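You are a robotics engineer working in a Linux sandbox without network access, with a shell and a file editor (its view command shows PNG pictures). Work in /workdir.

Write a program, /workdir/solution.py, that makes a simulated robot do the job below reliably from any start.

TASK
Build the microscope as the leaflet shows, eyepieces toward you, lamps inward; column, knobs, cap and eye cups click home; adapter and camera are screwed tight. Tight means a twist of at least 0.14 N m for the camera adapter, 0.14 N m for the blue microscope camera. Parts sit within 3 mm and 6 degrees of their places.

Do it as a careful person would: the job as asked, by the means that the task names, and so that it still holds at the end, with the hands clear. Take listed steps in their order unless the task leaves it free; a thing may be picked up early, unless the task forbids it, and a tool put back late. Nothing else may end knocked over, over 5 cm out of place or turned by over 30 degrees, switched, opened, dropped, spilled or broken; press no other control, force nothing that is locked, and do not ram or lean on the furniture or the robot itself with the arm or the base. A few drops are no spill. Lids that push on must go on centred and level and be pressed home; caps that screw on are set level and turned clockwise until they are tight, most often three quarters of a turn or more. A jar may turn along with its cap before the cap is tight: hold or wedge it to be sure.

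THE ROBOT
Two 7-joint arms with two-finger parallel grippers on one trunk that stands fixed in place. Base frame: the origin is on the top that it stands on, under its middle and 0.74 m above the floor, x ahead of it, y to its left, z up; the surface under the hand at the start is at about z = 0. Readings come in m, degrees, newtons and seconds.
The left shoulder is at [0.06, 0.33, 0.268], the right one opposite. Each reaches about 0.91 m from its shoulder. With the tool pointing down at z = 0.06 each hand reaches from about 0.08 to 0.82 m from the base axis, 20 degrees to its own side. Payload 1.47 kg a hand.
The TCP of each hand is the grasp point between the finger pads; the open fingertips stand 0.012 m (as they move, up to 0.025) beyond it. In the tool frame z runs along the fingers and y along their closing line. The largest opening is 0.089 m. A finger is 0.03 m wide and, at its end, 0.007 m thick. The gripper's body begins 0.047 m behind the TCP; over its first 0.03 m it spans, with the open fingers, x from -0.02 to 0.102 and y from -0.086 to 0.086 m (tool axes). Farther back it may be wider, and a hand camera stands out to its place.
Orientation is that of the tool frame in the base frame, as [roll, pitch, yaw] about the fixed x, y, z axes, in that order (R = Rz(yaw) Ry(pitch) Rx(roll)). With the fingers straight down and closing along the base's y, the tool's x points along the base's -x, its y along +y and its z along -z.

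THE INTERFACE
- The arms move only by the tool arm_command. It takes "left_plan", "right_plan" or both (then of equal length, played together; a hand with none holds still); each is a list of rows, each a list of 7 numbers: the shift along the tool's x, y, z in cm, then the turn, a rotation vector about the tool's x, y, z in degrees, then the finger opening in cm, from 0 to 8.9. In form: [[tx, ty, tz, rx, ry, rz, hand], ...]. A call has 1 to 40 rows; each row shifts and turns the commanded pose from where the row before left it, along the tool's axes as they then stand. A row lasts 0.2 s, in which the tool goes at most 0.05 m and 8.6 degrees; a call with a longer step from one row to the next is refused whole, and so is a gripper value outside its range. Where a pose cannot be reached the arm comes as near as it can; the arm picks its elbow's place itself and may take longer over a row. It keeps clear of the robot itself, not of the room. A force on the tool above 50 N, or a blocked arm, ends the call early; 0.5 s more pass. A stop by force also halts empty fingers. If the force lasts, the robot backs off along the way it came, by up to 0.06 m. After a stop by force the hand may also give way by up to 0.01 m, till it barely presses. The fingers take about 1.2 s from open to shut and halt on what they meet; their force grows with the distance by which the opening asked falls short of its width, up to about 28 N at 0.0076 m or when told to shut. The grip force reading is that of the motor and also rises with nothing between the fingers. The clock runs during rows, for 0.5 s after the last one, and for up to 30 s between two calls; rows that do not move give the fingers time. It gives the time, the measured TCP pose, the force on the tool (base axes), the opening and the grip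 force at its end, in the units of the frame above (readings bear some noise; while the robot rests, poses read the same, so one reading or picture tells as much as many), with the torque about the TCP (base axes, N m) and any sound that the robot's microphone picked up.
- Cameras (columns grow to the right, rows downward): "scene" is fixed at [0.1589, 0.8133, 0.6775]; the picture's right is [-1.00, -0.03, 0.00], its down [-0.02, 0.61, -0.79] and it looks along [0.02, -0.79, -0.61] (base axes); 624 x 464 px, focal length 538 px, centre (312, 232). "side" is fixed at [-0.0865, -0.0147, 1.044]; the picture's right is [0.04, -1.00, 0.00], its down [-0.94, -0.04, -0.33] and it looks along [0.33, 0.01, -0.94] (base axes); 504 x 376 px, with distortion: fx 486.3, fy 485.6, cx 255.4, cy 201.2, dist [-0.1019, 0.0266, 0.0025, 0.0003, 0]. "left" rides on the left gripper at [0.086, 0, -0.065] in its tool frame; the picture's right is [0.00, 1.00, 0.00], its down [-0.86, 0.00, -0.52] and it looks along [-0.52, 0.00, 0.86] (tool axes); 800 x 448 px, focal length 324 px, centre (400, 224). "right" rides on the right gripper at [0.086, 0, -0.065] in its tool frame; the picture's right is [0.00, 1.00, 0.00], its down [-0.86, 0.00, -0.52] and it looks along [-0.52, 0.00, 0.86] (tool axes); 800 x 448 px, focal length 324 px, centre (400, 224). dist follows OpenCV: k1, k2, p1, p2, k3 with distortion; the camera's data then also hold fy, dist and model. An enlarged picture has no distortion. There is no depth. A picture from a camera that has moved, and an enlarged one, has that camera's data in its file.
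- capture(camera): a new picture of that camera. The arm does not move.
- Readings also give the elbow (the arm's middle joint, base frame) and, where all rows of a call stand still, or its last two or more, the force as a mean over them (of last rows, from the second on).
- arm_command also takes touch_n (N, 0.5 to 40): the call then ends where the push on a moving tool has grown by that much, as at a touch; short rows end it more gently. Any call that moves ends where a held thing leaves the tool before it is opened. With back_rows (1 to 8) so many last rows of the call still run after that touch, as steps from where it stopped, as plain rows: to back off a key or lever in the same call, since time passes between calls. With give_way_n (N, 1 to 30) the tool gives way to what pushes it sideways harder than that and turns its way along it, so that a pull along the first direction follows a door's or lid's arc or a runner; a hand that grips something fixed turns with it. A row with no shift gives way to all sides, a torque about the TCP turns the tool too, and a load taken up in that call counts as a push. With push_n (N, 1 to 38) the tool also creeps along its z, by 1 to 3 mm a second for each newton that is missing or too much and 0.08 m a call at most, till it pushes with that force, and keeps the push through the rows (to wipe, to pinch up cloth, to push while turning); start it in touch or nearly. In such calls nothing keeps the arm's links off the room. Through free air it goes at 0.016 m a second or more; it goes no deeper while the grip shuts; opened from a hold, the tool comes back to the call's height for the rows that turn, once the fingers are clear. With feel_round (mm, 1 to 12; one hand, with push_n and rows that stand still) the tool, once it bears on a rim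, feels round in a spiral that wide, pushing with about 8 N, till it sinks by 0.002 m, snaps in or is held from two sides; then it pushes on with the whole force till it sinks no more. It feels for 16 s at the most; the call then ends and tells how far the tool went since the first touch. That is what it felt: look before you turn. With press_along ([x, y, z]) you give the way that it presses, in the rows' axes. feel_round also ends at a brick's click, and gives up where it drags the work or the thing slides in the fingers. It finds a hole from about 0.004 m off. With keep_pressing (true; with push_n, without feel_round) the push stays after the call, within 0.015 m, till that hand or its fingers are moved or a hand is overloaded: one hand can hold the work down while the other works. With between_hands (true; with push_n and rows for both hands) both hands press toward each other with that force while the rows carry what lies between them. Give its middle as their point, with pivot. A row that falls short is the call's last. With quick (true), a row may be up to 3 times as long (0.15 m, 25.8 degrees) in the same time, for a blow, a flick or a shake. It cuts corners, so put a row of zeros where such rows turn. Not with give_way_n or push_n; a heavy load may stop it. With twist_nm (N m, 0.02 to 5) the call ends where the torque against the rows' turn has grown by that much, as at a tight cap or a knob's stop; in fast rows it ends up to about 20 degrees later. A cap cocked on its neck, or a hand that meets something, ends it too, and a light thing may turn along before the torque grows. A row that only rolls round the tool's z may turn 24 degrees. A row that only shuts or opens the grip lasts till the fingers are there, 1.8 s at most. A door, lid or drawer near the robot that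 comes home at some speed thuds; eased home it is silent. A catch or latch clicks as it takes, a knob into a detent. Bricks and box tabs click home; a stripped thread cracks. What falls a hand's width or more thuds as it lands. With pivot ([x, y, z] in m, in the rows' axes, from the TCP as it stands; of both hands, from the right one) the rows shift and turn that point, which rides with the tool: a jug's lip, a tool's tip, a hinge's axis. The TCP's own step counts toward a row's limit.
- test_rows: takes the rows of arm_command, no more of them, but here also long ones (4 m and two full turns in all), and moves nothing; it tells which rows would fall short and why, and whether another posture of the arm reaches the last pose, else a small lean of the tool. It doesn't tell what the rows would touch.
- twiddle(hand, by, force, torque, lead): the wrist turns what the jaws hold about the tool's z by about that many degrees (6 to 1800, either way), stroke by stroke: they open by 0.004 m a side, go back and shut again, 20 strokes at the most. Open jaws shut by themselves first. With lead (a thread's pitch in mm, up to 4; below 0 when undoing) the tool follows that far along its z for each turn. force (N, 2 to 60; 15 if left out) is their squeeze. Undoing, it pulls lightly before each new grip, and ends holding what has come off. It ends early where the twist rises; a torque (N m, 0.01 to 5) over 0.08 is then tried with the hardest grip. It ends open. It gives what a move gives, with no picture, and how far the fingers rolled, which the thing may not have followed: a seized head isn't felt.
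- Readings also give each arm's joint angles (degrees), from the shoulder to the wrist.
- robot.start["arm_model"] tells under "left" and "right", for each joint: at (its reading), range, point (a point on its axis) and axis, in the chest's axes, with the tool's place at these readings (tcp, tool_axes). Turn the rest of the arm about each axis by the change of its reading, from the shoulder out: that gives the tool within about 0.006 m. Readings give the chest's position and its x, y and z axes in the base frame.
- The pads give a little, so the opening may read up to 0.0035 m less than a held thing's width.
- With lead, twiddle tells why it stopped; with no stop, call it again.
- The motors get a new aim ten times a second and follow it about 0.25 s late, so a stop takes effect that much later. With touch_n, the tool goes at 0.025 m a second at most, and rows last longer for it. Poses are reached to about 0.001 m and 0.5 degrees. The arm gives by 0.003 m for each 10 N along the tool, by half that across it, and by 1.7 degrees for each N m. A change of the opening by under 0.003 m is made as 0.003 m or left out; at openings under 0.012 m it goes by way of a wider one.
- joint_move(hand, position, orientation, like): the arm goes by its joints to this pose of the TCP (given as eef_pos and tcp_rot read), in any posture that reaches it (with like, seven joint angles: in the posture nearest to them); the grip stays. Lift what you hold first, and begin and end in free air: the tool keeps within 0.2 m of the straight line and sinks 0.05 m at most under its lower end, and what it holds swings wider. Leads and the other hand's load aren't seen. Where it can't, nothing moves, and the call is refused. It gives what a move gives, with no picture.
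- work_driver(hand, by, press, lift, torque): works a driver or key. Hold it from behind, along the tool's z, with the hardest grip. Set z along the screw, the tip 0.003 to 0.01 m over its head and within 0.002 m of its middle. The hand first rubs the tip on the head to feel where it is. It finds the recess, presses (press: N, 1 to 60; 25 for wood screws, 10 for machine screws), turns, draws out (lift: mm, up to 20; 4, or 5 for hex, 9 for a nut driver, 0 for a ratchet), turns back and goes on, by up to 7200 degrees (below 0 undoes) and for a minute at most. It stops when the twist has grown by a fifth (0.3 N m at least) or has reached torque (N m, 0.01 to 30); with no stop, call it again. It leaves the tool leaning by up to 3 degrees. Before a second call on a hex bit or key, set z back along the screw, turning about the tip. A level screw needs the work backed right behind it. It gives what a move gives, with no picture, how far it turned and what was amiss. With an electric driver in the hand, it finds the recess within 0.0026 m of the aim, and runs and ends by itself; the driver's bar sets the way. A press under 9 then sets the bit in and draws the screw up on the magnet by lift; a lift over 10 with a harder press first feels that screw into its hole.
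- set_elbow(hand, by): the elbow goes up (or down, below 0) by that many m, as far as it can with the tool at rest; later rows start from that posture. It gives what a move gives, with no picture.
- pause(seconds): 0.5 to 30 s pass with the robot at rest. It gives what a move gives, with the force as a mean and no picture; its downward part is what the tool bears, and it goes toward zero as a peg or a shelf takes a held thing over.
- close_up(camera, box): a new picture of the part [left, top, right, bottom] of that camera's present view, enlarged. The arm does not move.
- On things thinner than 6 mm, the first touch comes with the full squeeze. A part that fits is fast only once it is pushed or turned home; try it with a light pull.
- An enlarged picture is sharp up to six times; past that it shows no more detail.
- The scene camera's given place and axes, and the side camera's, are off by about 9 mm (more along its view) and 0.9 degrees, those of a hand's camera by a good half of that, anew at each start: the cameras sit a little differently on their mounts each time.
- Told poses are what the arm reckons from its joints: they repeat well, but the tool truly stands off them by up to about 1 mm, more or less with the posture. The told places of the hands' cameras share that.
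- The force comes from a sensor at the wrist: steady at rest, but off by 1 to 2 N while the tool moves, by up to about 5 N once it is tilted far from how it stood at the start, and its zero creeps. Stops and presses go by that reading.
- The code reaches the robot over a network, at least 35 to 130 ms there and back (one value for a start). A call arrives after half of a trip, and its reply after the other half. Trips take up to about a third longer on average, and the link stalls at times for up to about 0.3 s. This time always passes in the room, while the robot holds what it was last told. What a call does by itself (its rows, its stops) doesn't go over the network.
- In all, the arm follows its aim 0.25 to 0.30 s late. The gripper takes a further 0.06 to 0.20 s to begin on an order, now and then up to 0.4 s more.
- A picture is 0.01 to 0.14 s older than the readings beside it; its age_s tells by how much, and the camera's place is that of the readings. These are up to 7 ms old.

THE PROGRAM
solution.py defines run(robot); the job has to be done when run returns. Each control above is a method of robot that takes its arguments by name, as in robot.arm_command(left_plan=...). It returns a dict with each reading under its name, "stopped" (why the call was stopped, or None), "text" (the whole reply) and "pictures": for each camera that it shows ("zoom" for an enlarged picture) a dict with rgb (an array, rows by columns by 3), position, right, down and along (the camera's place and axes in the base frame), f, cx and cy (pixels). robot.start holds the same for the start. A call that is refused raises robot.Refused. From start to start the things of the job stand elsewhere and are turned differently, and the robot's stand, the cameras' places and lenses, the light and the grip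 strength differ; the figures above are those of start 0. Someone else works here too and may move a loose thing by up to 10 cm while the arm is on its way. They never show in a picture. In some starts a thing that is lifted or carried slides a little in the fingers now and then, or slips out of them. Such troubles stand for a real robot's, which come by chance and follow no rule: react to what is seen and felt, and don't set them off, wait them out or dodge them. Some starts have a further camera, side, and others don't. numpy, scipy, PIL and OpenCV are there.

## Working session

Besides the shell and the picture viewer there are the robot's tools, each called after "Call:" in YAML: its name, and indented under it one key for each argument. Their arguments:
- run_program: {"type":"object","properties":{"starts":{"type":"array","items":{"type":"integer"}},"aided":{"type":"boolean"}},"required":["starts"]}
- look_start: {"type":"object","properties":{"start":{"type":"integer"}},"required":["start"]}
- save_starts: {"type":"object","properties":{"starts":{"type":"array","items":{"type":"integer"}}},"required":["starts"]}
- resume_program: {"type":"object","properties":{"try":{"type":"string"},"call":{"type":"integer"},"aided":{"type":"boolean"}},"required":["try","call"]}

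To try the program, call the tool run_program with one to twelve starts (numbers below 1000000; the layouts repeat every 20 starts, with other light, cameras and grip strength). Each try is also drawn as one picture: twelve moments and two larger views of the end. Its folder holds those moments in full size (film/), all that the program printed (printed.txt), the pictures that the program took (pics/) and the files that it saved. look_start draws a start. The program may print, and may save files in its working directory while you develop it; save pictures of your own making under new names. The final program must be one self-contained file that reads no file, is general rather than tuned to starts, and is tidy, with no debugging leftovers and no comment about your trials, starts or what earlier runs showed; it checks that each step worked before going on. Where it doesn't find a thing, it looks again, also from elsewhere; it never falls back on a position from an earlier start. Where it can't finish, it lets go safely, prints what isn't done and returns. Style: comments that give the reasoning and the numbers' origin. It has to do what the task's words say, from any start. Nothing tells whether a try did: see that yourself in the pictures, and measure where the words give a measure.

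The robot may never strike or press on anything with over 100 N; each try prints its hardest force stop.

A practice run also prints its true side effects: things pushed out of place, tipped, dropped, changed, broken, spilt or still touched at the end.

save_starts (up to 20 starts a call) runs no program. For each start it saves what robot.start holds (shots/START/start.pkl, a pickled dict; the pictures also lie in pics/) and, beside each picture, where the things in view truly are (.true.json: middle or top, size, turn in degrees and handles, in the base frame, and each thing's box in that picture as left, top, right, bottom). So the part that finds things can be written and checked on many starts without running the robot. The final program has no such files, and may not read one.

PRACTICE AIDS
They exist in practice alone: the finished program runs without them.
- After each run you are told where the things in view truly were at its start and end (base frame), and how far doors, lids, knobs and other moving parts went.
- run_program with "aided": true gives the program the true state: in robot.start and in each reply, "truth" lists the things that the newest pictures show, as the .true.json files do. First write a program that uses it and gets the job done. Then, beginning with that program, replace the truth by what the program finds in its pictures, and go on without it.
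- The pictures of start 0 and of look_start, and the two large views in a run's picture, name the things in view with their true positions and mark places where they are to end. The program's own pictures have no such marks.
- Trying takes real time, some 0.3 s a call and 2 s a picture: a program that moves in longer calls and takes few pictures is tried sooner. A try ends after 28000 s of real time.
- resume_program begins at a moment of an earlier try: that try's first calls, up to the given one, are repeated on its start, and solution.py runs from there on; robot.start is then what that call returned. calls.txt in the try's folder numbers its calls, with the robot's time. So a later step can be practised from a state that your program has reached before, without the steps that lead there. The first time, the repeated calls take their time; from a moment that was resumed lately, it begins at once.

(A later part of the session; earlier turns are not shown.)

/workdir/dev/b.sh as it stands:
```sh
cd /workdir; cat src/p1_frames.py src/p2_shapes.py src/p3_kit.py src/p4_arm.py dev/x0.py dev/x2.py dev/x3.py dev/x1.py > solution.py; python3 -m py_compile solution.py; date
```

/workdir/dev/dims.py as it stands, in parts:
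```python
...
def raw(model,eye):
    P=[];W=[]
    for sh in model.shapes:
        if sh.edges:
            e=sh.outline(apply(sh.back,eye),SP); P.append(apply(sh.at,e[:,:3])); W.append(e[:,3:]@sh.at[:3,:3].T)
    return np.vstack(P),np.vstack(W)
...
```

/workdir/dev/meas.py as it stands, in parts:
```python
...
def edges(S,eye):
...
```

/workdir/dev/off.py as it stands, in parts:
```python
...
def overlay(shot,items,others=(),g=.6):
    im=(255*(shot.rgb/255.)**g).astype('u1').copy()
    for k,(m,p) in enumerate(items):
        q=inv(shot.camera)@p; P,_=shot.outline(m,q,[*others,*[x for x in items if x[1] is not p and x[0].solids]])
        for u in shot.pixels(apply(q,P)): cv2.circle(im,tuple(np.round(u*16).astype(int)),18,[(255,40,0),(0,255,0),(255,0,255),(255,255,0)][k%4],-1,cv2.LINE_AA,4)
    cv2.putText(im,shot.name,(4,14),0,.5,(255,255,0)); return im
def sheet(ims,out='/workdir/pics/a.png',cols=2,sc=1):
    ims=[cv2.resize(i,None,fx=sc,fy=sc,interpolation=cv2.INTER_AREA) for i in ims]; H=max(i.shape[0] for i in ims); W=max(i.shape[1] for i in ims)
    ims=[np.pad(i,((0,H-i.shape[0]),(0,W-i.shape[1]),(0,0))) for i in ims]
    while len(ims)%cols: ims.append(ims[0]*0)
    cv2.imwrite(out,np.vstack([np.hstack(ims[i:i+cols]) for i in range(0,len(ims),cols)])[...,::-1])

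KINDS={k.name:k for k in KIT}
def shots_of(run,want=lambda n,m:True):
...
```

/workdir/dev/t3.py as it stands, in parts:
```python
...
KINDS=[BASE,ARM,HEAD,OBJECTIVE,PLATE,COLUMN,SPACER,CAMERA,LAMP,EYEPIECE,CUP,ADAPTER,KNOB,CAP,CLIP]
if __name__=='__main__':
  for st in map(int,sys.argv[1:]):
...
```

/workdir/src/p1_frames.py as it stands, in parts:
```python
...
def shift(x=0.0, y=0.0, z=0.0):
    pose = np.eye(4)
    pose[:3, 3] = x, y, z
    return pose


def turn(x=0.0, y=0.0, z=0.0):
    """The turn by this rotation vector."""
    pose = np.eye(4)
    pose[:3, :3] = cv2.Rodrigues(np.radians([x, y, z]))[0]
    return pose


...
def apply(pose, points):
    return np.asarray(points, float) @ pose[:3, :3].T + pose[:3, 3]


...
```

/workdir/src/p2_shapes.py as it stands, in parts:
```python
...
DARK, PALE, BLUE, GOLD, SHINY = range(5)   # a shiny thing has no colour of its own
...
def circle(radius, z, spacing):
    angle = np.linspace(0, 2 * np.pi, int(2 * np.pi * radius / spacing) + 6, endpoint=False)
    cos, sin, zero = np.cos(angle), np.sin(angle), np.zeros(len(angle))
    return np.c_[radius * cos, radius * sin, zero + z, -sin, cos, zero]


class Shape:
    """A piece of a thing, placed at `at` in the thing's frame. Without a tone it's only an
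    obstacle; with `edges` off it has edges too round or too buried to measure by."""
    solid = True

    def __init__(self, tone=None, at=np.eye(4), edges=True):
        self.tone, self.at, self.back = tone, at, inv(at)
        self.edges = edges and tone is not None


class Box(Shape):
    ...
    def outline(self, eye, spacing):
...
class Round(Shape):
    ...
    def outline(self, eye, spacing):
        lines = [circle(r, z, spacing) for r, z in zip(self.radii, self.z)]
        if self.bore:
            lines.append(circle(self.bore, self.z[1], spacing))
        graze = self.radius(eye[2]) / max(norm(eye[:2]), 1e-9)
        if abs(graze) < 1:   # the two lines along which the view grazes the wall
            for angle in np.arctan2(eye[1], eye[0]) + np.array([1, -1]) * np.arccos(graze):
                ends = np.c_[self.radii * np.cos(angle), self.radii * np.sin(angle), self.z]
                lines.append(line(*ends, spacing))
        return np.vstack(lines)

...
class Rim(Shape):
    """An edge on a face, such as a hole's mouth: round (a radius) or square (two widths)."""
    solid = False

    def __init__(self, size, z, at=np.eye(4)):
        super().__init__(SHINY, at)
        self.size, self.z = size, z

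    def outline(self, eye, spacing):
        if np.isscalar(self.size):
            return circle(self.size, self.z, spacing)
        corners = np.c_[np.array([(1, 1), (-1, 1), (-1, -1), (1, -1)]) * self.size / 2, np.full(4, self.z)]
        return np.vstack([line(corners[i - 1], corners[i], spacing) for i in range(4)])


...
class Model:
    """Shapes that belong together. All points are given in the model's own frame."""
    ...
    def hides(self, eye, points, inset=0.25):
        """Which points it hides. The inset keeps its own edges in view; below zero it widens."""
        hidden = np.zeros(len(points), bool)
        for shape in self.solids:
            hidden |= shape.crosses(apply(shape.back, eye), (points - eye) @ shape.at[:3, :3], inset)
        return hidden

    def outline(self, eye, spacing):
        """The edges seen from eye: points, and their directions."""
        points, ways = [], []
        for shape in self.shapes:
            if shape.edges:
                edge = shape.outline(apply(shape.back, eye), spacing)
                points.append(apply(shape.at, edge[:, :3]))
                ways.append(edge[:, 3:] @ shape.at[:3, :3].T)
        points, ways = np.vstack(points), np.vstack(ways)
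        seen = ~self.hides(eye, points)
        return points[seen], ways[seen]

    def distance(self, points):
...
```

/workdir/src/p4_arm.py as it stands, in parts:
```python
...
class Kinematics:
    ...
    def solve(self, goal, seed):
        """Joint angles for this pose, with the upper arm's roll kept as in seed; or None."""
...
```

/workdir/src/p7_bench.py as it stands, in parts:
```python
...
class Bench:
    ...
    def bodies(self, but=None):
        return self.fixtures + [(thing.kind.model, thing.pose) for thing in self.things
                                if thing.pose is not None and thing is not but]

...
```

```bash
cd /workdir; cat dev/dims.py dev/off.py dev/mock.py; ls runs; ls runs/016_start5 | head -20; ls start0 start0/pics
```

```text
"""parametric model fit: build(p) -> list of (Model, pose) for a group; ICP with fixed masks"""
exec(open('/workdir/dev/off.py').read())
SP=1.0137
def raw(model,eye):
    P=[];W=[]
    for sh in model.shapes:
        if sh.edges:
            e=sh.outline(apply(sh.back,eye),SP); P.append(apply(sh.at,e[:,:3])); W.append(e[:,3:]@sh.at[:3,:3].T)
    return np.vstack(P),np.vstack(W)
def solve(build,par,poses,views,reaches=(2.5,1.5,1,.6,.4,.4),prior=1.5,fixed=(),quiet=False):
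    """build(par)->Model; poses: {name:(pose,spread6)}; views: [(shot,posename,others)]"""
    keys=[k for k in par if k not in fixed]; names=list(poses); x=np.zeros(len(keys)+6*len(names))
    sd=np.r_[np.full(len(keys),prior),np.concatenate([poses[n][1] for n in names])]
    def un(x):
        p=dict(par); p.update({k:par[k]+x[i] for i,k in enumerate(keys)})
        return p,{n:poses[n][0]@twist(x[len(keys)+6*i:][:6]) for i,n in enumerate(names)}
    for reach in reaches:
        p,T=un(x); m=build(p); Ms=[build(un(x+1e-4*np.eye(len(x))[i])[0]) for i in range(len(keys))]; J=[];R=[];Wt=[]
        for s,n,others in views:
            q=inv(s.camera)@T[n]; eye=inv(q)[:3,3]; P,W=raw(m,eye); u=s.pixels(apply(q,P)); ok=s.shows(u)&~m.hides(eye,P)
            for o,pl in [*others,(fingers(s.width),s.tool)]:
                b=inv(pl)@s.camera; ok&=~o.hides(b[:3,3],apply(b@q,P),-.7)
            if ok.sum()<5: continue
            sc=s.focal/np.median(apply(q,P[ok])[:,2]); N=s.normals(q,P[ok],W[ok]); off,st=s.edges_near(u[ok],N,reach*sc); j=np.zeros((ok.sum(),len(x)))
            for i,mi in enumerate(Ms):
                Pi=raw(mi,eye)[0]
                if len(Pi)==len(P): j[:,i]=((s.pixels(apply(q,Pi[ok]))-u[ok])*N).sum(1)/sc/1e-4
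            k=len(keys)+6*names.index(n)
            for i in range(6): j[:,k+i]=((s.pixels(apply(q@twist(1e-3*np.eye(6)[i]),P[ok]))-u[ok])*N).sum(1)/sc/1e-3
            J.append(j);R.append(-off/sc);Wt.append(st*.1/.15**2)
        J,R,Wt=map(np.concatenate,(J,R,Wt)); d=np.zeros(len(x))
        for _ in range(15):
            w=Wt/(1+((R+J@d)/(reach/4))**2); H=J.T*w@J+np.diag(sd**-2.); d=-np.linalg.solve(H,J.T*w@R+x/sd**2)
        x=x+d
    p,T=un(x); e=np.sqrt(np.diag(np.linalg.inv(H)))
    print(' '.join('%s=%.2f(%.2f)'%(k,p[k],e[i]) for i,k in enumerate(keys)),' met %.2f'%np.mean((Wt>0)&(np.abs(R+J@d)<.3)))
    if not quiet:
        for n in names: print('  ',n,untwist(T[n]))
    return p,T
def zooms005(P,maxd=330):
    o=[]
    for f in sorted(glob.glob('/workdir/runs/005_start0/v*_*.png')):
        d=json.load(open(f[:-4]+'.json')); s=load(f[:-4],'left' if int(os.path.basename(f)[1:3])<LR else 'right'); q=apply(inv(s.camera),P); u=s.pixels(q)
        if q[2]<maxd and (u>30).all() and (u<s.size-30).all(): o.append(s)
    return o
"""offline: load saved shots"""
import pickle,time,json,glob,os,sys
for f in('p1_frames','p2_shapes','p3_kit','p4_arm','p5_vision','p6_search'): exec(open(f'/workdir/src/{f}.py').read())
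np.set_printoptions(suppress=True,linewidth=200,precision=2)
CAL={'left':np.array([-0.592, -1.092, 8.14, 0.417, -0.067, 0.08]),'right':np.array([4.872, -4.027, 5.565, 0.172, -0.309, -0.26])}
class FH:
    def __init__(s,n,w,m): s.name,s.width,s.mount,s.part=n,w,m,None
def load(f,hand=None,width=88.9):
    d=json.load(open(f+'.json')); d['rgb']=cv2.imread(f+'.png')[...,::-1]; n=d.get('hand',hand)
    s=Shot(d,FH(n,d.get('width',width),np.array(d['mount']) if 'mount' in d else MOUNT@twist(CAL[n]))); s.rgb=d['rgb']; s.name=os.path.basename(f); s.d=d; return s
def overlay(shot,items,others=(),g=.6):
    im=(255*(shot.rgb/255.)**g).astype('u1').copy()
    for k,(m,p) in enumerate(items):
        q=inv(shot.camera)@p; P,_=shot.outline(m,q,[*others,*[x for x in items if x[1] is not p and x[0].solids]])
        for u in shot.pixels(apply(q,P)): cv2.circle(im,tuple(np.round(u*16).astype(int)),18,[(255,40,0),(0,255,0),(255,0,255),(255,255,0)][k%4],-1,cv2.LINE_AA,4)
    cv2.putText(im,shot.name,(4,14),0,.5,(255,255,0)); return im
def sheet(ims,out='/workdir/pics/a.png',cols=2,sc=1):
    ims=[cv2.resize(i,None,fx=sc,fy=sc,interpolation=cv2.INTER_AREA) for i in ims]; H=max(i.shape[0] for i in ims); W=max(i.shape[1] for i in ims)
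    ims=[np.pad(i,((0,H-i.shape[0]),(0,W-i.shape[1]),(0,0))) for i in ims]
    while len(ims)%cols: ims.append(ims[0]*0)
    cv2.imwrite(out,np.vstack([np.hstack(ims[i:i+cols]) for i in range(0,len(ims),cols)])[...,::-1])

KINDS={k.name:k for k in KIT}
def shots_of(run,want=lambda n,m:True):
    M=pickle.load(open(f'/workdir/runs/{run}/meta.pkl','rb')); o=[]
    FS=sorted([f for f in glob.glob(f'/workdir/runs/{run}/pics/*.json') if '/000_' not in f and 'true' not in f],key=lambda f:int(os.path.basename(f).split('_')[0]))[-len(M):]
    assert len(FS)==len(M),(len(FS),len(M))
    for (n,m),f in zip(M.items(),FS):
        if not want(n,m): continue
        f=f[:-5]; d=json.load(open(f+'.json')); d['rgb']=cv2.imread(f+'.png')[...,::-1]; h=FH(m['hand'],m['width'],m['mount'])
        if m['held']: h.part=type('T',(),dict(kind=KINDS[m['held'][0]])); h.hold=m['held'][1]
        s=Shot(d,h); s.rgb=d['rgb']; s.name='%s %d %s'%(run[:3]+run[9:],n,m['step']); s.m=m; s.n=n; s.bodies=lambda but,m=m:[(KINDS[k].model,p) for k,p in m['things'] if not(k==but[0] and norm(p[:3,3]-but[1][:3,3])<15)]; o.append(s)
    return o
"""kinematic mock: runs the job's motion logic with perfect vision"""
import sys,os,pickle
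os.makedirs('/tmp/mock',exist_ok=True); os.chdir('/tmp/mock')
exec(open('/workdir/solution.py').read())
st=int(sys.argv[1]); start=pickle.load(open(f'/workdir/shots/{st}/start.pkl','rb'))
import json
class R:
    class Refused(Exception): pass
    def __init__(s):
        s.start=start; s.r={k:v for k,v in start.items() if k!='pictures'}; s.T={}
    def H(s,n): return [h for h in D.job.hands if h.name==n][0]
    def set(s,n,T,q):
        s.r[n+'_eef_pos']=(T[:3,3]/1000).tolist(); s.r[n+'_tcp_rot']=Rotation.from_matrix(T[:3,:3]).as_euler('xyz',degrees=True).tolist(); s.r[n+'_joint angles']=q.tolist()
    def out(s,dt,**k): s.r['clock']+=dt; return {**s.r,'stopped':None,'text':'','heard':None,**k}
    def joint_move(s,hand,position,orientation,like):
        T=shift(*(1000*np.array(position))); T[:3,:3]=Rotation.from_euler('xyz',orientation,degrees=True).as_matrix(); s.set(hand,T,np.array(like)); return s.out(3.5)
    def arm_command(s,**a):
        k={}; n=0
        for h in D.job.hands:
            rows=a.get(h.name+'_plan')
            if not rows: continue
            T=h.pose; q=h.joints; n=len(rows); seat=[x for x in STEPS if x.name==D.step]
            for r in rows:
                assert norm(r[:3])<=5 and (norm(r[3:6])<=8.6 or (norm(r[:5])==0 and abs(r[5])<=24)),r
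                T2=T@twist(np.r_[np.array(r[:3])*10,r[3:6]])
                if h.part and seat and a.get('touch_n'):
                    Hm=D.job.home(seat[0]); p=(inv(Hm)@T2@h.hold)[:3,3]
                    if norm(p)<6 and p@seat[0].kind.way<-.3: k['stopped']='touch'; k['heard']='snap' if seat[0].finish==CLICKS else None; break
                T=T2; q2=h.chain.solve(T,q)
                if q2 is None: log('MOCK unreachable',q); 
                else: q=q2
            if a.get('twist_nm'): s.tw=getattr(s,'tw',0)+1; k['stopped']='twist' if s.tw%2==0 else None
            s.set(h.name,T,q); w=rows[-1][6]*10
            if w==0 and getattr(s,'gw',0): w=s.gw
            s.r[h.name+'_gripper_width']=w/1000
        return s.out(1+.2*n,**k)
rob=R()
class FS:
    n=0
    def __init__(s,h): s.tool=h.pose
Hand.look=lambda h,points=None: FS(h)
Bench.measure=lambda *a,**k: True
Job.check_hold=lambda *a: 1
_c2=Job.choose
def ch(self,*a):
    r=_c2(self,*a); rob.gw=r[2].width; return r
Job.choose=ch
_pk=Job.press_knobs
def pk(self): rob.gw=0; _pk(self)
Job.press_knobs=pk
def survey(J):
    J.sweep(SWEEP); J.base.pose=shift(260,90,24); J.fixtures.append((LEAFLET,shift(460)))
    global fine_mount
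    fine_mount=lambda *a:(MOUNT,1)
    for h in J.hands[::-1]: J.calibrate(h)
    J.fixtures=[b for b in J.fixtures if b is not UNSEEN]
    P={0:[(403.7,314,0),(391,-178,0),(381,-56,0),(199,269,0),(370,402,0),(338,-263,0),(272,239,0),(348,223,7),(315,-82,0),(209,-272,0),(266,-288,0)],
       1:[(403.7,314,0),(391,-178,0),(381,-49,0),(211,249,0),(370,402,0),(362,-266,71),(283,239,15),(364,222,-2),(313,-47,0),(217,-287,0),(297,-283,0)],
       3:[(403.7,314,0),(391,-178,0),(391,-73,0),(204,264,0),(370,402,0),(337,-274,17),(309,235,167),(376,232,169),(314,-83,0),(199,-293,0),(261,-280,0)],
       8:[(403.7,314,0),(391,-178,0),(388,-77,0),(211,249,0),(370,402,0),(389,-281,-3),(297,225,5),(374,245,22),(320,-74,0),(201,-278,0),(291,-287,0)]}[st]
    P=P[:9]+[(272,-148,90),(272,-214,90),(198,-148,0),(198,-214,0)]+P[9:]+[(190,-78,90),(256,-61,-90),(215,335,0),(215,390,0)]
    for t,p in zip(J.things[1:],P): t.pose=shift(p[0],p[1],t.kind.stand)@turn(z=p[2])
    J.fixtures+=[(t.kind.holder,t.pose) for t in J.things if t.kind.holder]
Job.survey=survey
run(rob); print(rob.r['clock'],D.n)
002_start1
003_start0
004_start0
005_start0
006_start0
007_start0
008_start0
009_start0
010_start0
011_start0
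012_start0
013_start0
014_start0
014_start14
014_start17
014_start3
014_start6
014_start9
015_start0
015_start1
015_start14
015_start18
015_start3
015_start8
016_start0
016_start11
016_start16
016_start5
calls.txt
film
film.png
log.txt
meta.pkl
pics
printed.txt
solution.py
state_0.pkl
start0:
pics

start0/pics:
000_left.json
000_left.png
000_right.json
000_right.png
000_scene.json
000_scene.png
000_side.json
000_side.png
```

```bash
cd /workdir; cat > dev/d1.py <<'E'
exec(open('/workdir/dev/dims.py').read())
def group(kind,runs=('016_start5','016_start0','016_start11','016_start16'),first=True):
    poses={};views=[]
    for run in runs:
        try: S=shots_of(run,lambda n,m:m['step']==kind)
        except Exception as e: print(run,repr(e)[:80]); continue
        for s in S:
            p=s.m['fits'][0][1]; key=run[9:]+'_%d'%p[0,3]; poses.setdefault(key,p); views.append((s,key,s.bodies((kind,p))))
    return poses,views
def show(build,p,T,views,n=6,cols=2,sc=1):
    sheet([overlay(s,[(build(p),T[k])],o) for s,k,o in views[:n]],cols=cols,sc=sc)
if __name__=='__main__' and len(sys.argv)<2:
  for k in KINDS:
    p,v=group(k); print(k,len(v),list(p))
E
python3 dev/d1.py
```

```text
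base 0 []
focus arm 6 ['5_401']
microscope head 6 ['5_390']
objective lens 6 ['5_387']
stage plate 6 ['5_198']
column 6 ['5_368']
microscope camera 6 ['5_351']
height spacer 6 ['5_299']
column cap 6 ['5_373']
camera adapter 6 ['5_314']
spot lamp 6 ['5_271']
eyepiece 6 ['5_198']
eye cup 6 ['5_204']
focus knob 12 ['5_255', '5_188']
stage clip 6 ['5_214']
```

```bash
cd /workdir; cat > dev/d2.py <<'E'
exec(open('/workdir/dev/d1.py').read().split("if __name__")[0])
S6=np.array([3,3,.01,.05,.05,3.])
def arm(p):
    return Model(Box((-p['x0'],p['x1']),p['w'],(p['z0'],p['h']),PALE), Rim((p['hx'],p['hy']),p['h']),
      Box((-p['g'],-p['x0']),p['gw'],(p['gz0'],p['gh']),PALE),
      Box((-83,-p['g']),p['bw'],(p['bz0'],p['bz1']),PALE), Round(p['r'],(p['rz0'],p['rz1']),PALE,bore=p['b'],at=shift(-p['L'])),
      *[Rim(p['kr'],0,at=shift(-p['kx'],y*p['gw']/2,p['kz'])@turn(x=90)) for y in(1,-1)])
par=dict(x0=20,x1=20,w=54,z0=0,h=44,hx=22.6,hy=32.6,g=42,gw=54,gz0=0,gh=44,bw=30,bz0=22,bz1=41,r=32,rz0=22,rz1=41,b=25.2,L=113,kr=3,kx=29.6,kz=22.4)
P,V=group('focus arm')
sheet([overlay(s,[(arm(par),P[k])],o) for s,k,o in V],out='/workdir/pics/b.png')
sheet([(255*(s.rgb/255.)**1).astype('u1') for s,k,o in V])
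E
python3 dev/d2.py
```

```text
(no output)
```

View /workdir/pics/a.png

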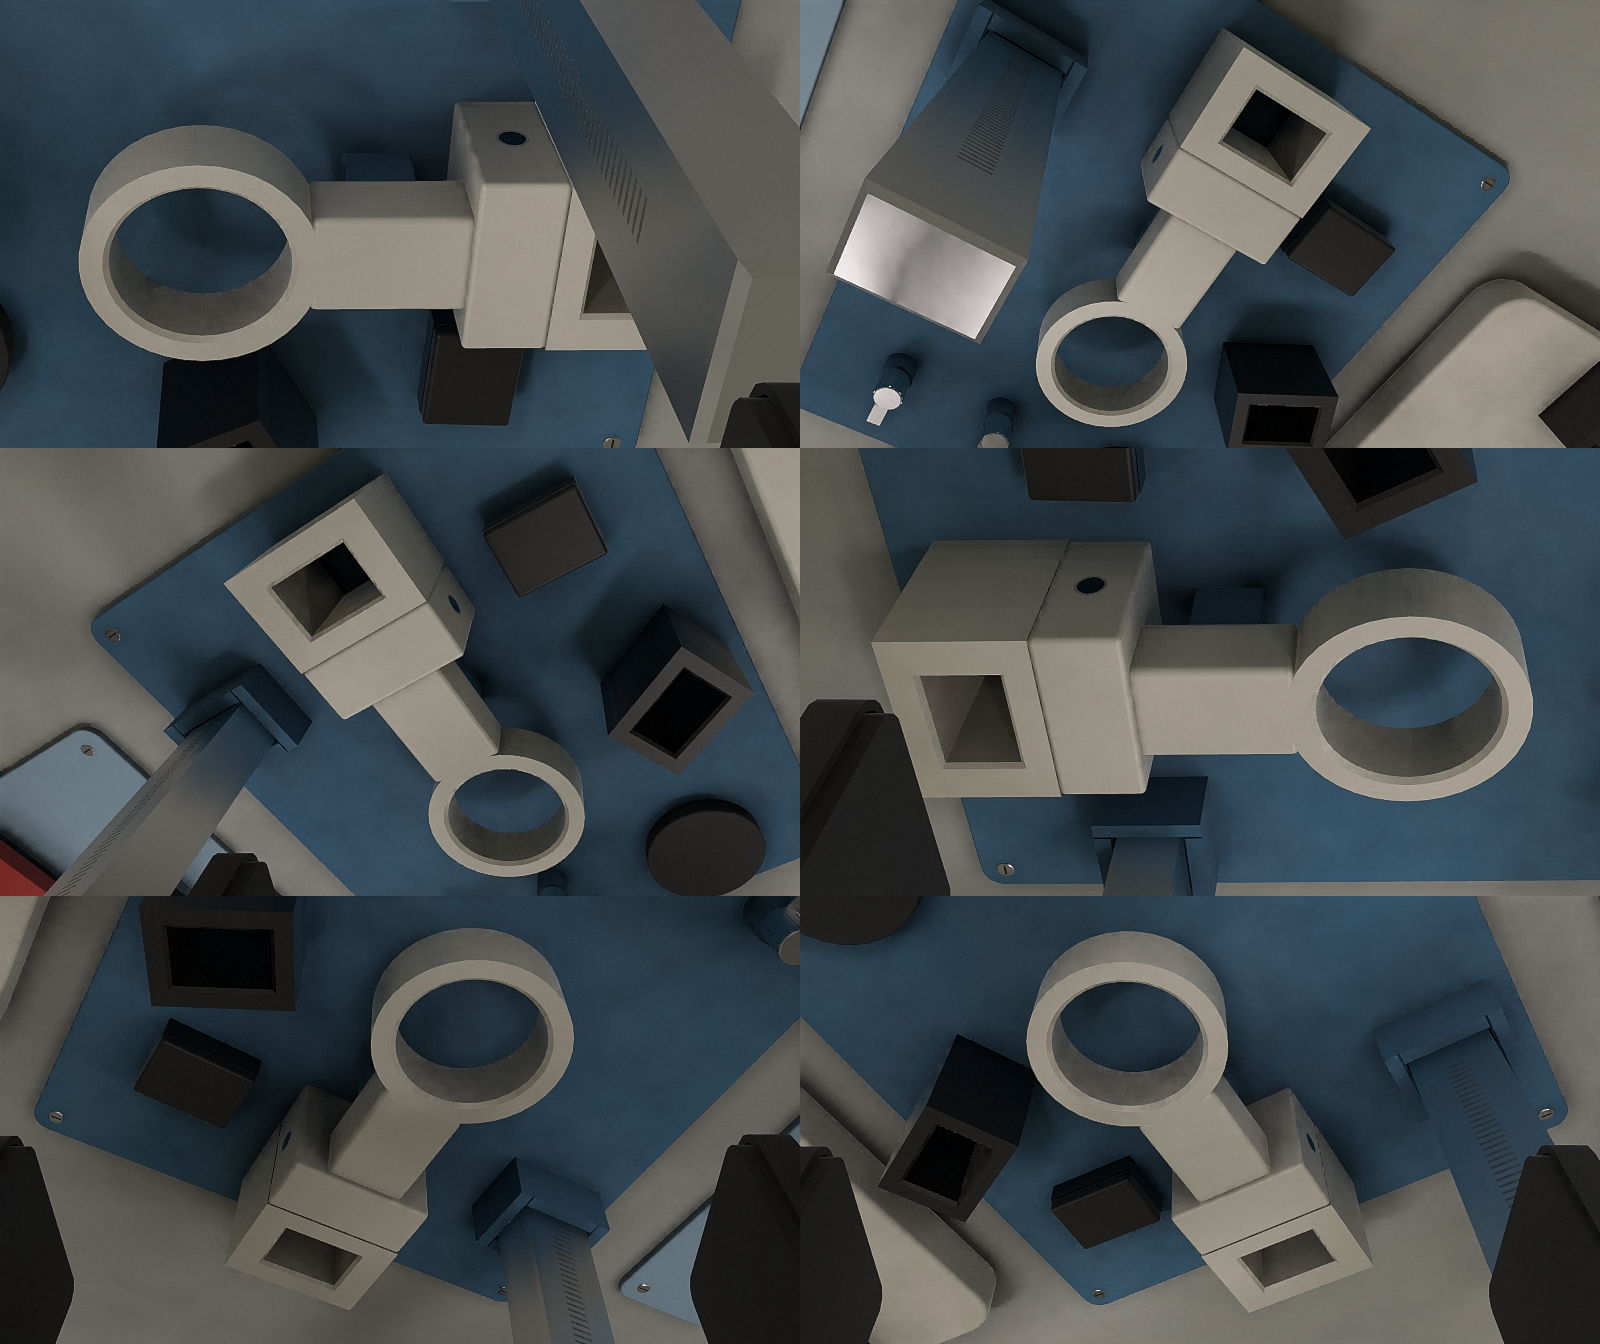

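```bash
cd /workdir; cat > dev/d2.py <<'E'
exec(open('/workdir/dev/d1.py').read().split("if __name__")[0])
S6=np.array([3,3,.3,.3,.3,3.])
def arm(p):
    return Model(Box(p['d'],p['w'],(0,p['h']),PALE), Rim((p['hx'],p['hy']),p['h']),
      Box((-42,-20),54,(0,44),PALE,edges=False),
      Box((-83,-42),30,(p['bz0'],p['bz1']),PALE,edges=False), Round(p['r'],(p['rz0'],p['rz1']),PALE,bore=p['b'],at=shift(-p['L'])),
      Rim(p['b2'],p['rz1']-p['ch'],at=shift(-p['L'])),
      *[Rim(p['kr'],0,at=shift(-p['kx'],y*27.1,p['kz'])@turn(x=90)) for y in(1,-1)])
par=dict(d=40,w=54,h=44,hx=22.6,hy=32.6,bz0=22,bz1=42,r=32,rz0=22,rz1=42,b=26.5,b2=24.5,ch=2,L=113,kr=4,kx=30.5,kz=22.4)
P,V=group('focus arm')
p,T=solve(arm,par,{k:(v,S6) for k,v in P.items()},V,reaches=(4,3,2.5,1.5,1,.6,.4,.4),fixed=('bz0','bz1'))
show(arm,p,T,V)
E
python3 dev/d2.py
```

```text
d=38.33(0.06) w=54.17(0.07) h=42.13(0.23) hx=20.27(0.11) hy=31.21(0.13) r=31.68(0.03) rz0=20.69(0.29) rz1=40.66(0.27) b=24.12(0.05) b2=24.50(1.50) ch=2.00(1.50) L=112.54(0.04) kr=3.49(0.15) kx=29.91(0.20) kz=20.89(0.32)  met 0.45
   5_401 [401.8  314.69   4.5    0.15   0.14   0.37]
```

View /workdir/pics/a.png

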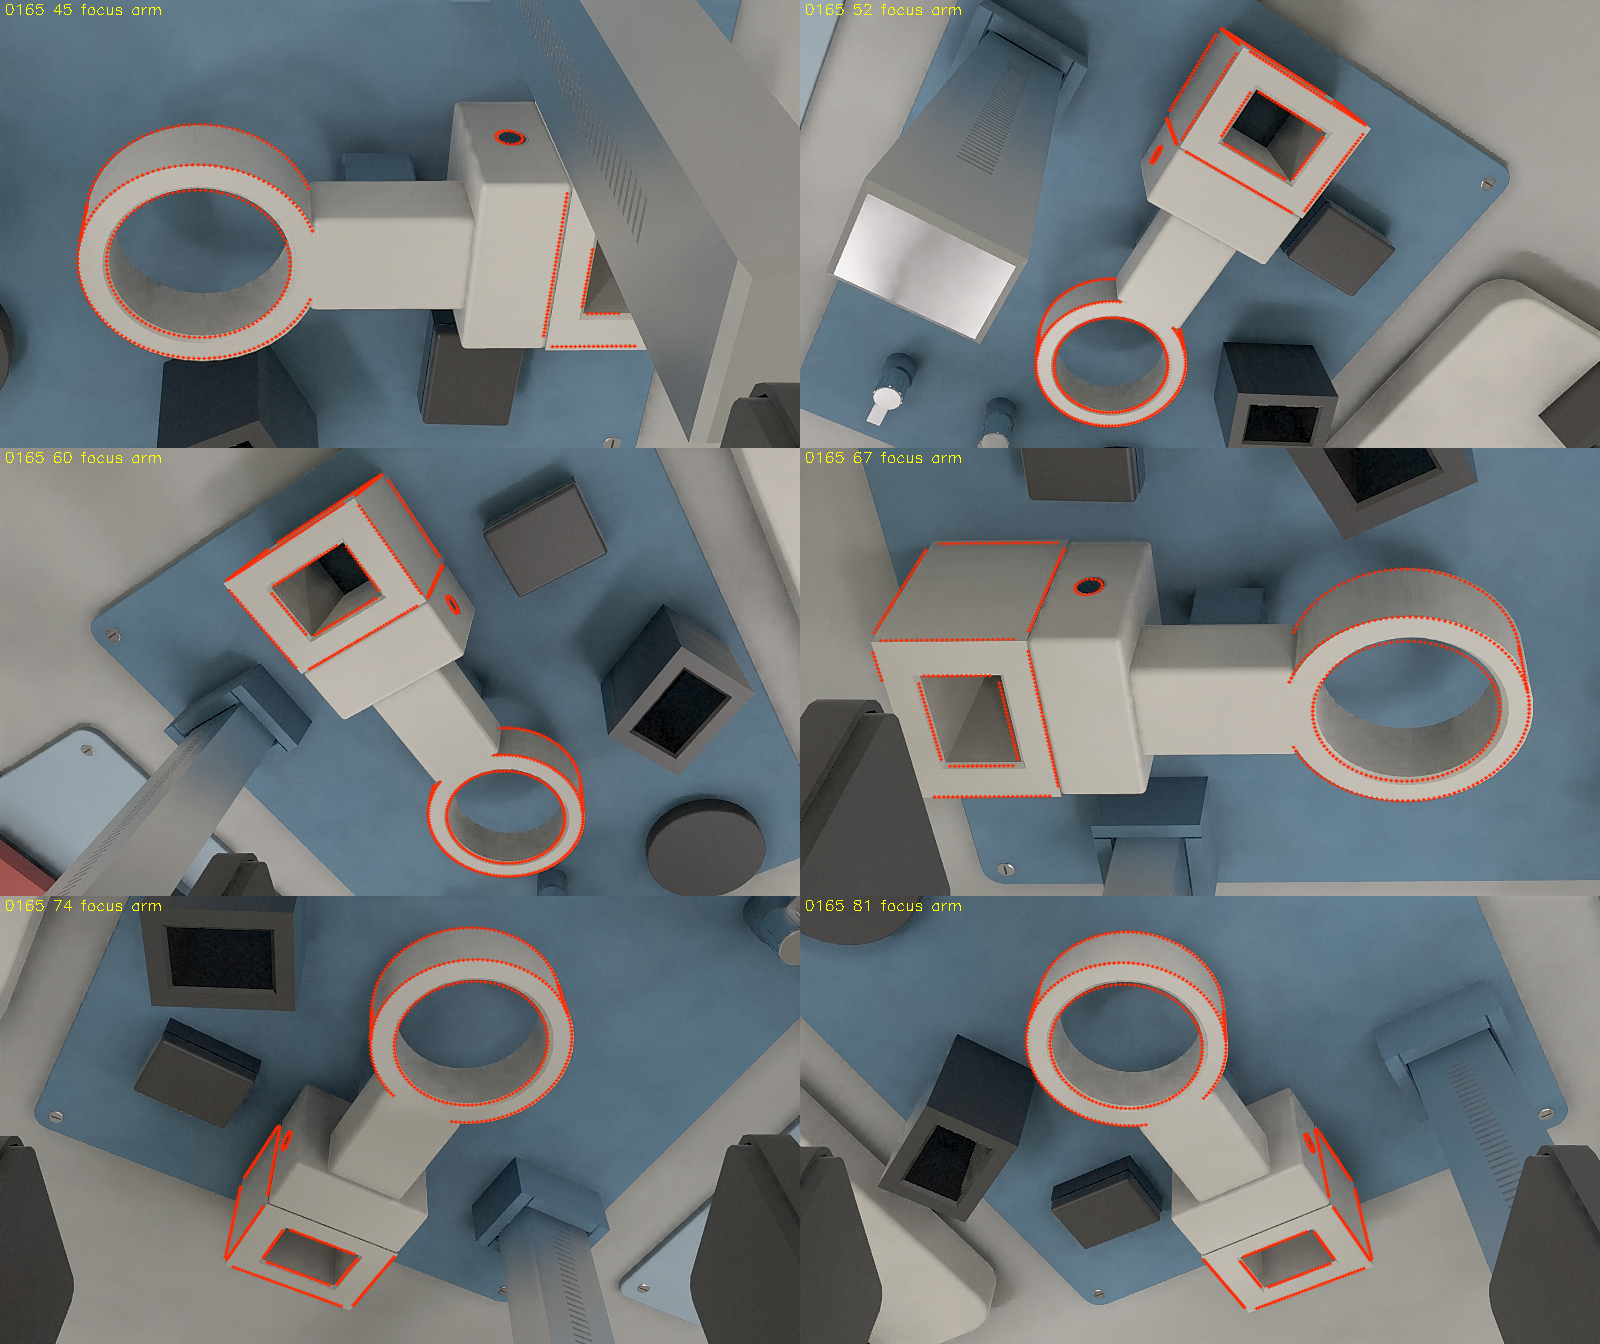

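```bash
cd /workdir; cat >> dev/d1.py <<'E'
E
python3 - <<'E'
s=open('/workdir/dev/d1.py').read()
s=s.replace("def show(","""def two(build,par,kind,fixed=(),S6=(3,3,.3,.3,.3,3.),V6=(1,1,1.5,.25,.25,.3),extra=(),reaches=(4,3,2.5,1.5,1),prior=1.5):
    P,V=group(kind)
    for s,k,p,o in extra: P.setdefault(k,p); V.append((s,k,o))
    p,T=solve(build,par,{k:(v,np.array(S6)) for k,v in P.items()},V,reaches=reaches,fixed=fixed,prior=prior)
    V2=[(s,i,o) for i,(s,k,o) in enumerate(V)]
    p,T=solve(build,p,{i:(T[k],np.array(V6)) for i,(s,k,o) in enumerate(V)},V2,fixed=fixed,reaches=(1.5,1,1,.6,.4,.4),prior=prior)
    return p,T,V2
def show(""")
open('/workdir/dev/d1.py','w').write(s)
E
cat > dev/d2.py <<'E'
exec(open('/workdir/dev/d1.py').read().split("if __name__")[0])
def arm(p):
    return Model(Box(p['d'],p['w'],(0,p['h']),PALE), Rim((p['hx'],p['hy']),p['h']),
      Box((-42,-20),54,(0,44),PALE,edges=False),
      Box((-83,-42),30,(p['bz0'],p['bz1']),PALE,edges=False), Round(p['r'],(p['rz0'],p['rz1']),PALE,bore=p['b'],at=shift(-p['L'])),
      *[Rim(p['kr'],0,at=shift(-p['kx'],y*27.1,p['kz'])@turn(x=90)) for y in(1,-1)])
par=dict(d=38,w=54,h=44,hx=22.6,hy=32.6,bz0=22,bz1=42,r=32,rz0=22,rz1=42,b=25,L=113,kr=4,kx=30.5,kz=22.4)
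p,T,V=two(arm,par,'focus arm',fixed=('bz0','bz1','h'))
show(arm,p,T,V,n=4)
E
python3 dev/d2.py; grep MOUNT runs/01[56]*/log.txt
```

```text
d=38.36(0.05) w=53.91(0.05) hx=20.01(0.08) hy=30.90(0.12) r=31.91(0.02) rz0=22.77(0.14) rz1=42.09(0.12) b=24.06(0.03) L=112.56(0.03) kr=3.36(0.11) kx=29.83(0.14) kz=22.45(0.18)  met 0.44
   5_401 [401.79 314.71   2.71   0.17   0.15   0.36]
d=37.95(0.08) w=54.06(0.11) hx=20.08(0.07) hy=31.11(0.14) r=31.87(0.05) rz0=22.84(0.15) rz1=42.80(0.13) b=23.11(0.07) L=112.40(0.17) kr=3.44(0.09) kx=29.43(0.13) kz=21.74(0.19)  met 0.75
   0 [402.22 313.8    3.16   0.06  -0.01   0.  ]
   1 [402.33 313.95   3.78   0.03  -0.05   0.05]
   2 [401.9  314.16   3.38  -0.06  -0.04   0.44]
   3 [400.94 314.77   2.78  -0.03  -0.02   0.52]
   4 [401.36 315.11   2.58   0.05   0.28   0.48]
   5 [401.58 314.59   2.52   0.08   0.24   0.11]
runs/016_start5/log.txt:30 MOUNT [0.6, 1.64, -6.04, 0.66, 0.34, -0.03] 0.88
runs/016_start5/log.txt:43 MOUNT [0.92, 2.07, -0.43, 0.45, 0.0, 0.08] 0.89
```

View /workdir/pics/a.png

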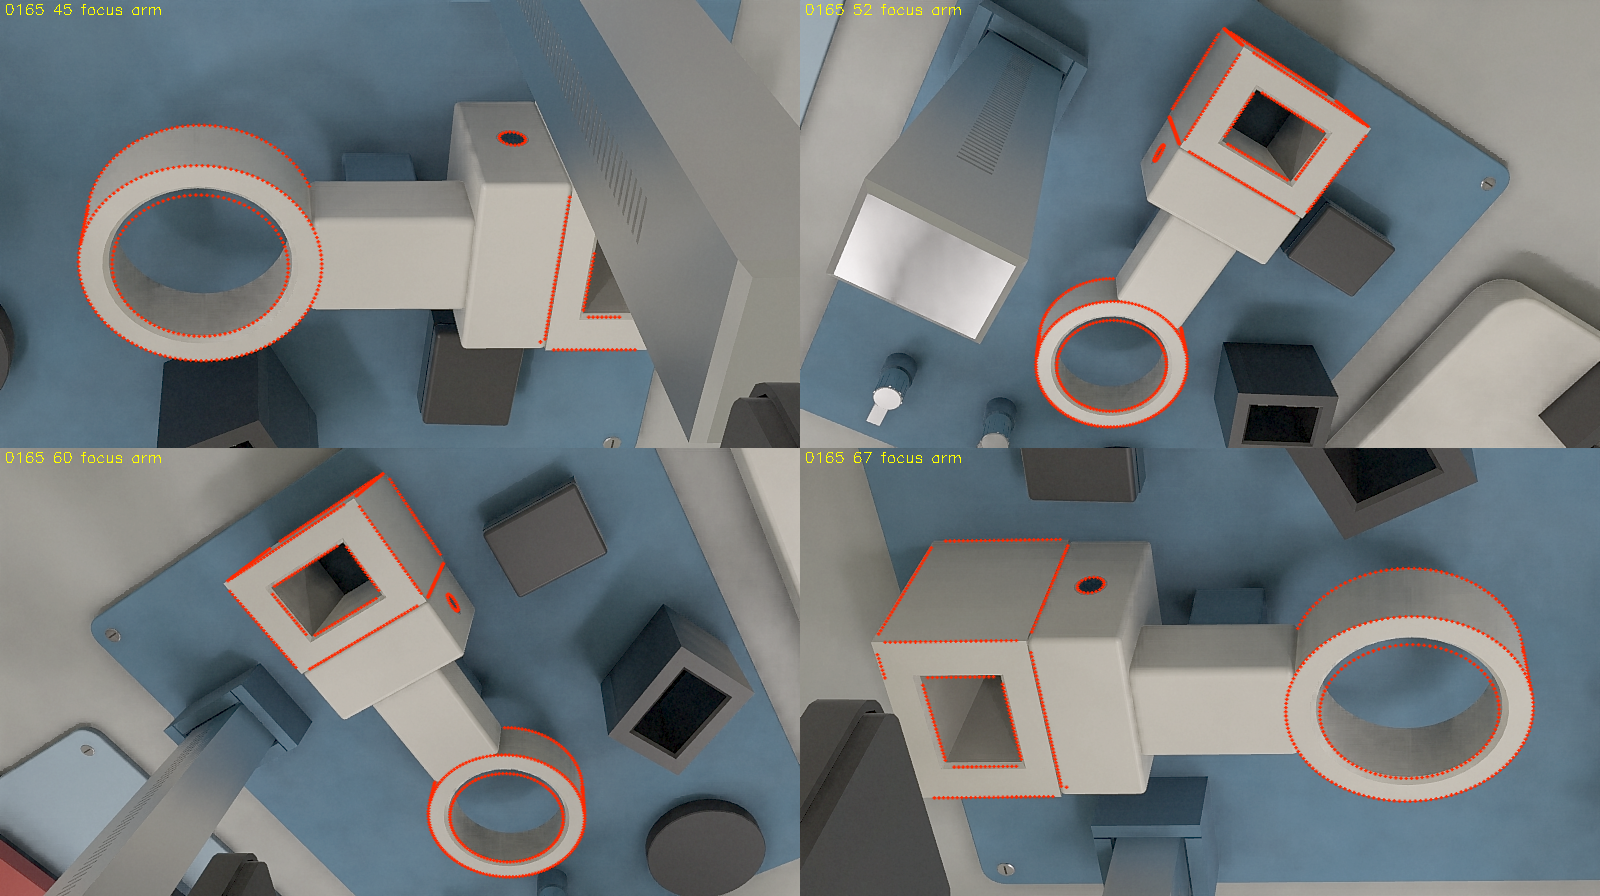

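```bash
cd /workdir; python3 - <<'E'
s=open('src/p2_shapes.py').read()
s=s.replace("""    solid = True

    def __init__(self, tone""","""    solid, chamfer = True, 0.0

    def __init__(self, tone""")
s=s.replace("""        if self.bore:
            lines.append(circle(self.bore, self.z[1], spacing))
""","")
s=s.replace('''    """An edge on a face, such as a hole's mouth: round (a radius) or square (two widths)."""
    solid = False

    def __init__(self, size, z, at=np.eye(4)):
        super().__init__(SHINY, at)
        self.size, self.z = size, z
''','''    """An edge on a face, such as a hole's mouth: round (a radius) or square (two widths).
    Of a chamfered mouth it's the lower edge that stands out."""
    solid = False

    def __init__(self, size, z, chamfer=0.0, at=np.eye(4)):
        super().__init__(SHINY, at)
        self.size, self.z, self.chamfer = size, z, chamfer
''')
s=s.replace('''        points, ways = [], []
        for shape in self.shapes:
            if shape.edges:
                edge = shape.outline(apply(shape.back, eye), spacing)
                points.append(apply(shape.at, edge[:, :3]))
                ways.append(edge[:, 3:] @ shape.at[:3, :3].T)
        points, ways = np.vstack(points), np.vstack(ways)
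        seen = ~self.hides(eye, points)
        return points[seen], ways[seen]
''','''        edges = []
        for shape in self.shapes:
            if shape.edges:
                points, ways = np.hsplit(shape.outline(apply(shape.back, eye), spacing), 2)
                edges.append([apply(shape.at, points), apply(shape.at, points - (0, 0, shape.chamfer)),
                              ways @ shape.at[:3, :3].T])
        on_face, points, ways = map(np.vstack, zip(*edges))
        seen = ~self.hides(eye, on_face)
        return points[seen], ways[seen]
''')
open('src/p2_shapes.py','w').write(s)
s=open('dev/dims.py').read()
s=s.replace("P=[];W=[]\n","P=[];W=[];F=[]\n").replace("P.append(apply(sh.at,e[:,:3])); W","P.append(apply(sh.at,e[:,:3]-(0,0,sh.chamfer))); F.append(apply(sh.at,e[:,:3])); W").replace("return np.vstack(P),np.vstack(W)","return np.vstack(P),np.vstack(W),np.vstack(F)").replace("P,W=raw(m,eye)","P,W,F=raw(m,eye)").replace("~m.hides(eye,P)","~m.hides(eye,F)")
open('dev/dims.py','w').write(s)
E
cat > dev/d2.py <<'E'
exec(open('/workdir/dev/d1.py').read().split("if __name__")[0])
def arm(p):
    return Model(Box(p['d'],p['w'],(0,p['h']),PALE), Rim((p['hx'],p['hy']),p['h'],p['hc']),
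      Box((-42,-20),54,(0,44),PALE,edges=False),
      Box((-83,-42),30,(p['bz0'],p['bz1']),PALE,edges=False), Round(p['r'],(p['rz0'],p['rz1']),PALE,bore=p['b'],at=shift(-p['L'])),Rim(p['b'],p['rz1'],p['c'],shift(-p['L'])),
      *[Rim(p['kr'],0,at=shift(-p['kx'],y*27.1,p['kz'])@turn(x=90)) for y in(1,-1)])
par=dict(d=38,w=54,h=44,hx=21,hy=31,hc=1.2,bz0=22,bz1=42,r=32,rz0=22,rz1=42,b=24.4,c=2,L=113,kr=3.5,kx=30,kz=22.)
p,T,V=two(arm,par,'focus arm',fixed=('bz0','bz1','h'))
ims=[]
for k in ('microscope head','objective lens','microscope camera','camera adapter','eyepiece','eye cup'):
    P,V=group(k); 
    for s,_,o in (V[0],V[2],V[4]):
        ims.append((255*(s.rgb/255.)**.6).astype('u1')[:,130:670])
sheet(ims[:9],cols=3);sheet(ims[9:],'/workdir/pics/b.png',cols=3)
E
python3 dev/d2.py
```

```text
d=38.10(0.05) w=53.81(0.06) hx=20.05(0.07) hy=30.10(0.10) hc=1.29(0.06) r=31.83(0.02) rz0=21.88(0.14) rz1=42.01(0.12) b=24.08(0.02) c=1.56(0.06) L=112.62(0.03) kr=3.38(0.10) kx=30.17(0.13) kz=21.61(0.16)  met 0.53
   5_401 [401.89 314.3    3.52   0.1    0.12   0.21]
d=37.79(0.07) w=53.91(0.10) hx=20.17(0.07) hy=30.12(0.09) hc=1.24(0.05) r=31.89(0.05) rz0=22.06(0.13) rz1=42.05(0.11) b=24.10(0.04) c=1.56(0.05) L=112.74(0.17) kr=3.42(0.08) kx=29.81(0.12) kz=21.55(0.18)  met 0.94
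   0 [402.52 314.13   3.72   0.03   0.07   0.2 ]
   1 [402.42 314.09   4.26  -0.05  -0.13   0.21]
   2 [401.97 313.97   3.87  -0.04  -0.09   0.25]
   3 [401.26 314.22   3.38  -0.07   0.08   0.26]
   4 [401.82 314.72   3.43   0.02   0.2    0.26]
   5 [402.03 314.88   3.35   0.05   0.17   0.29]
```

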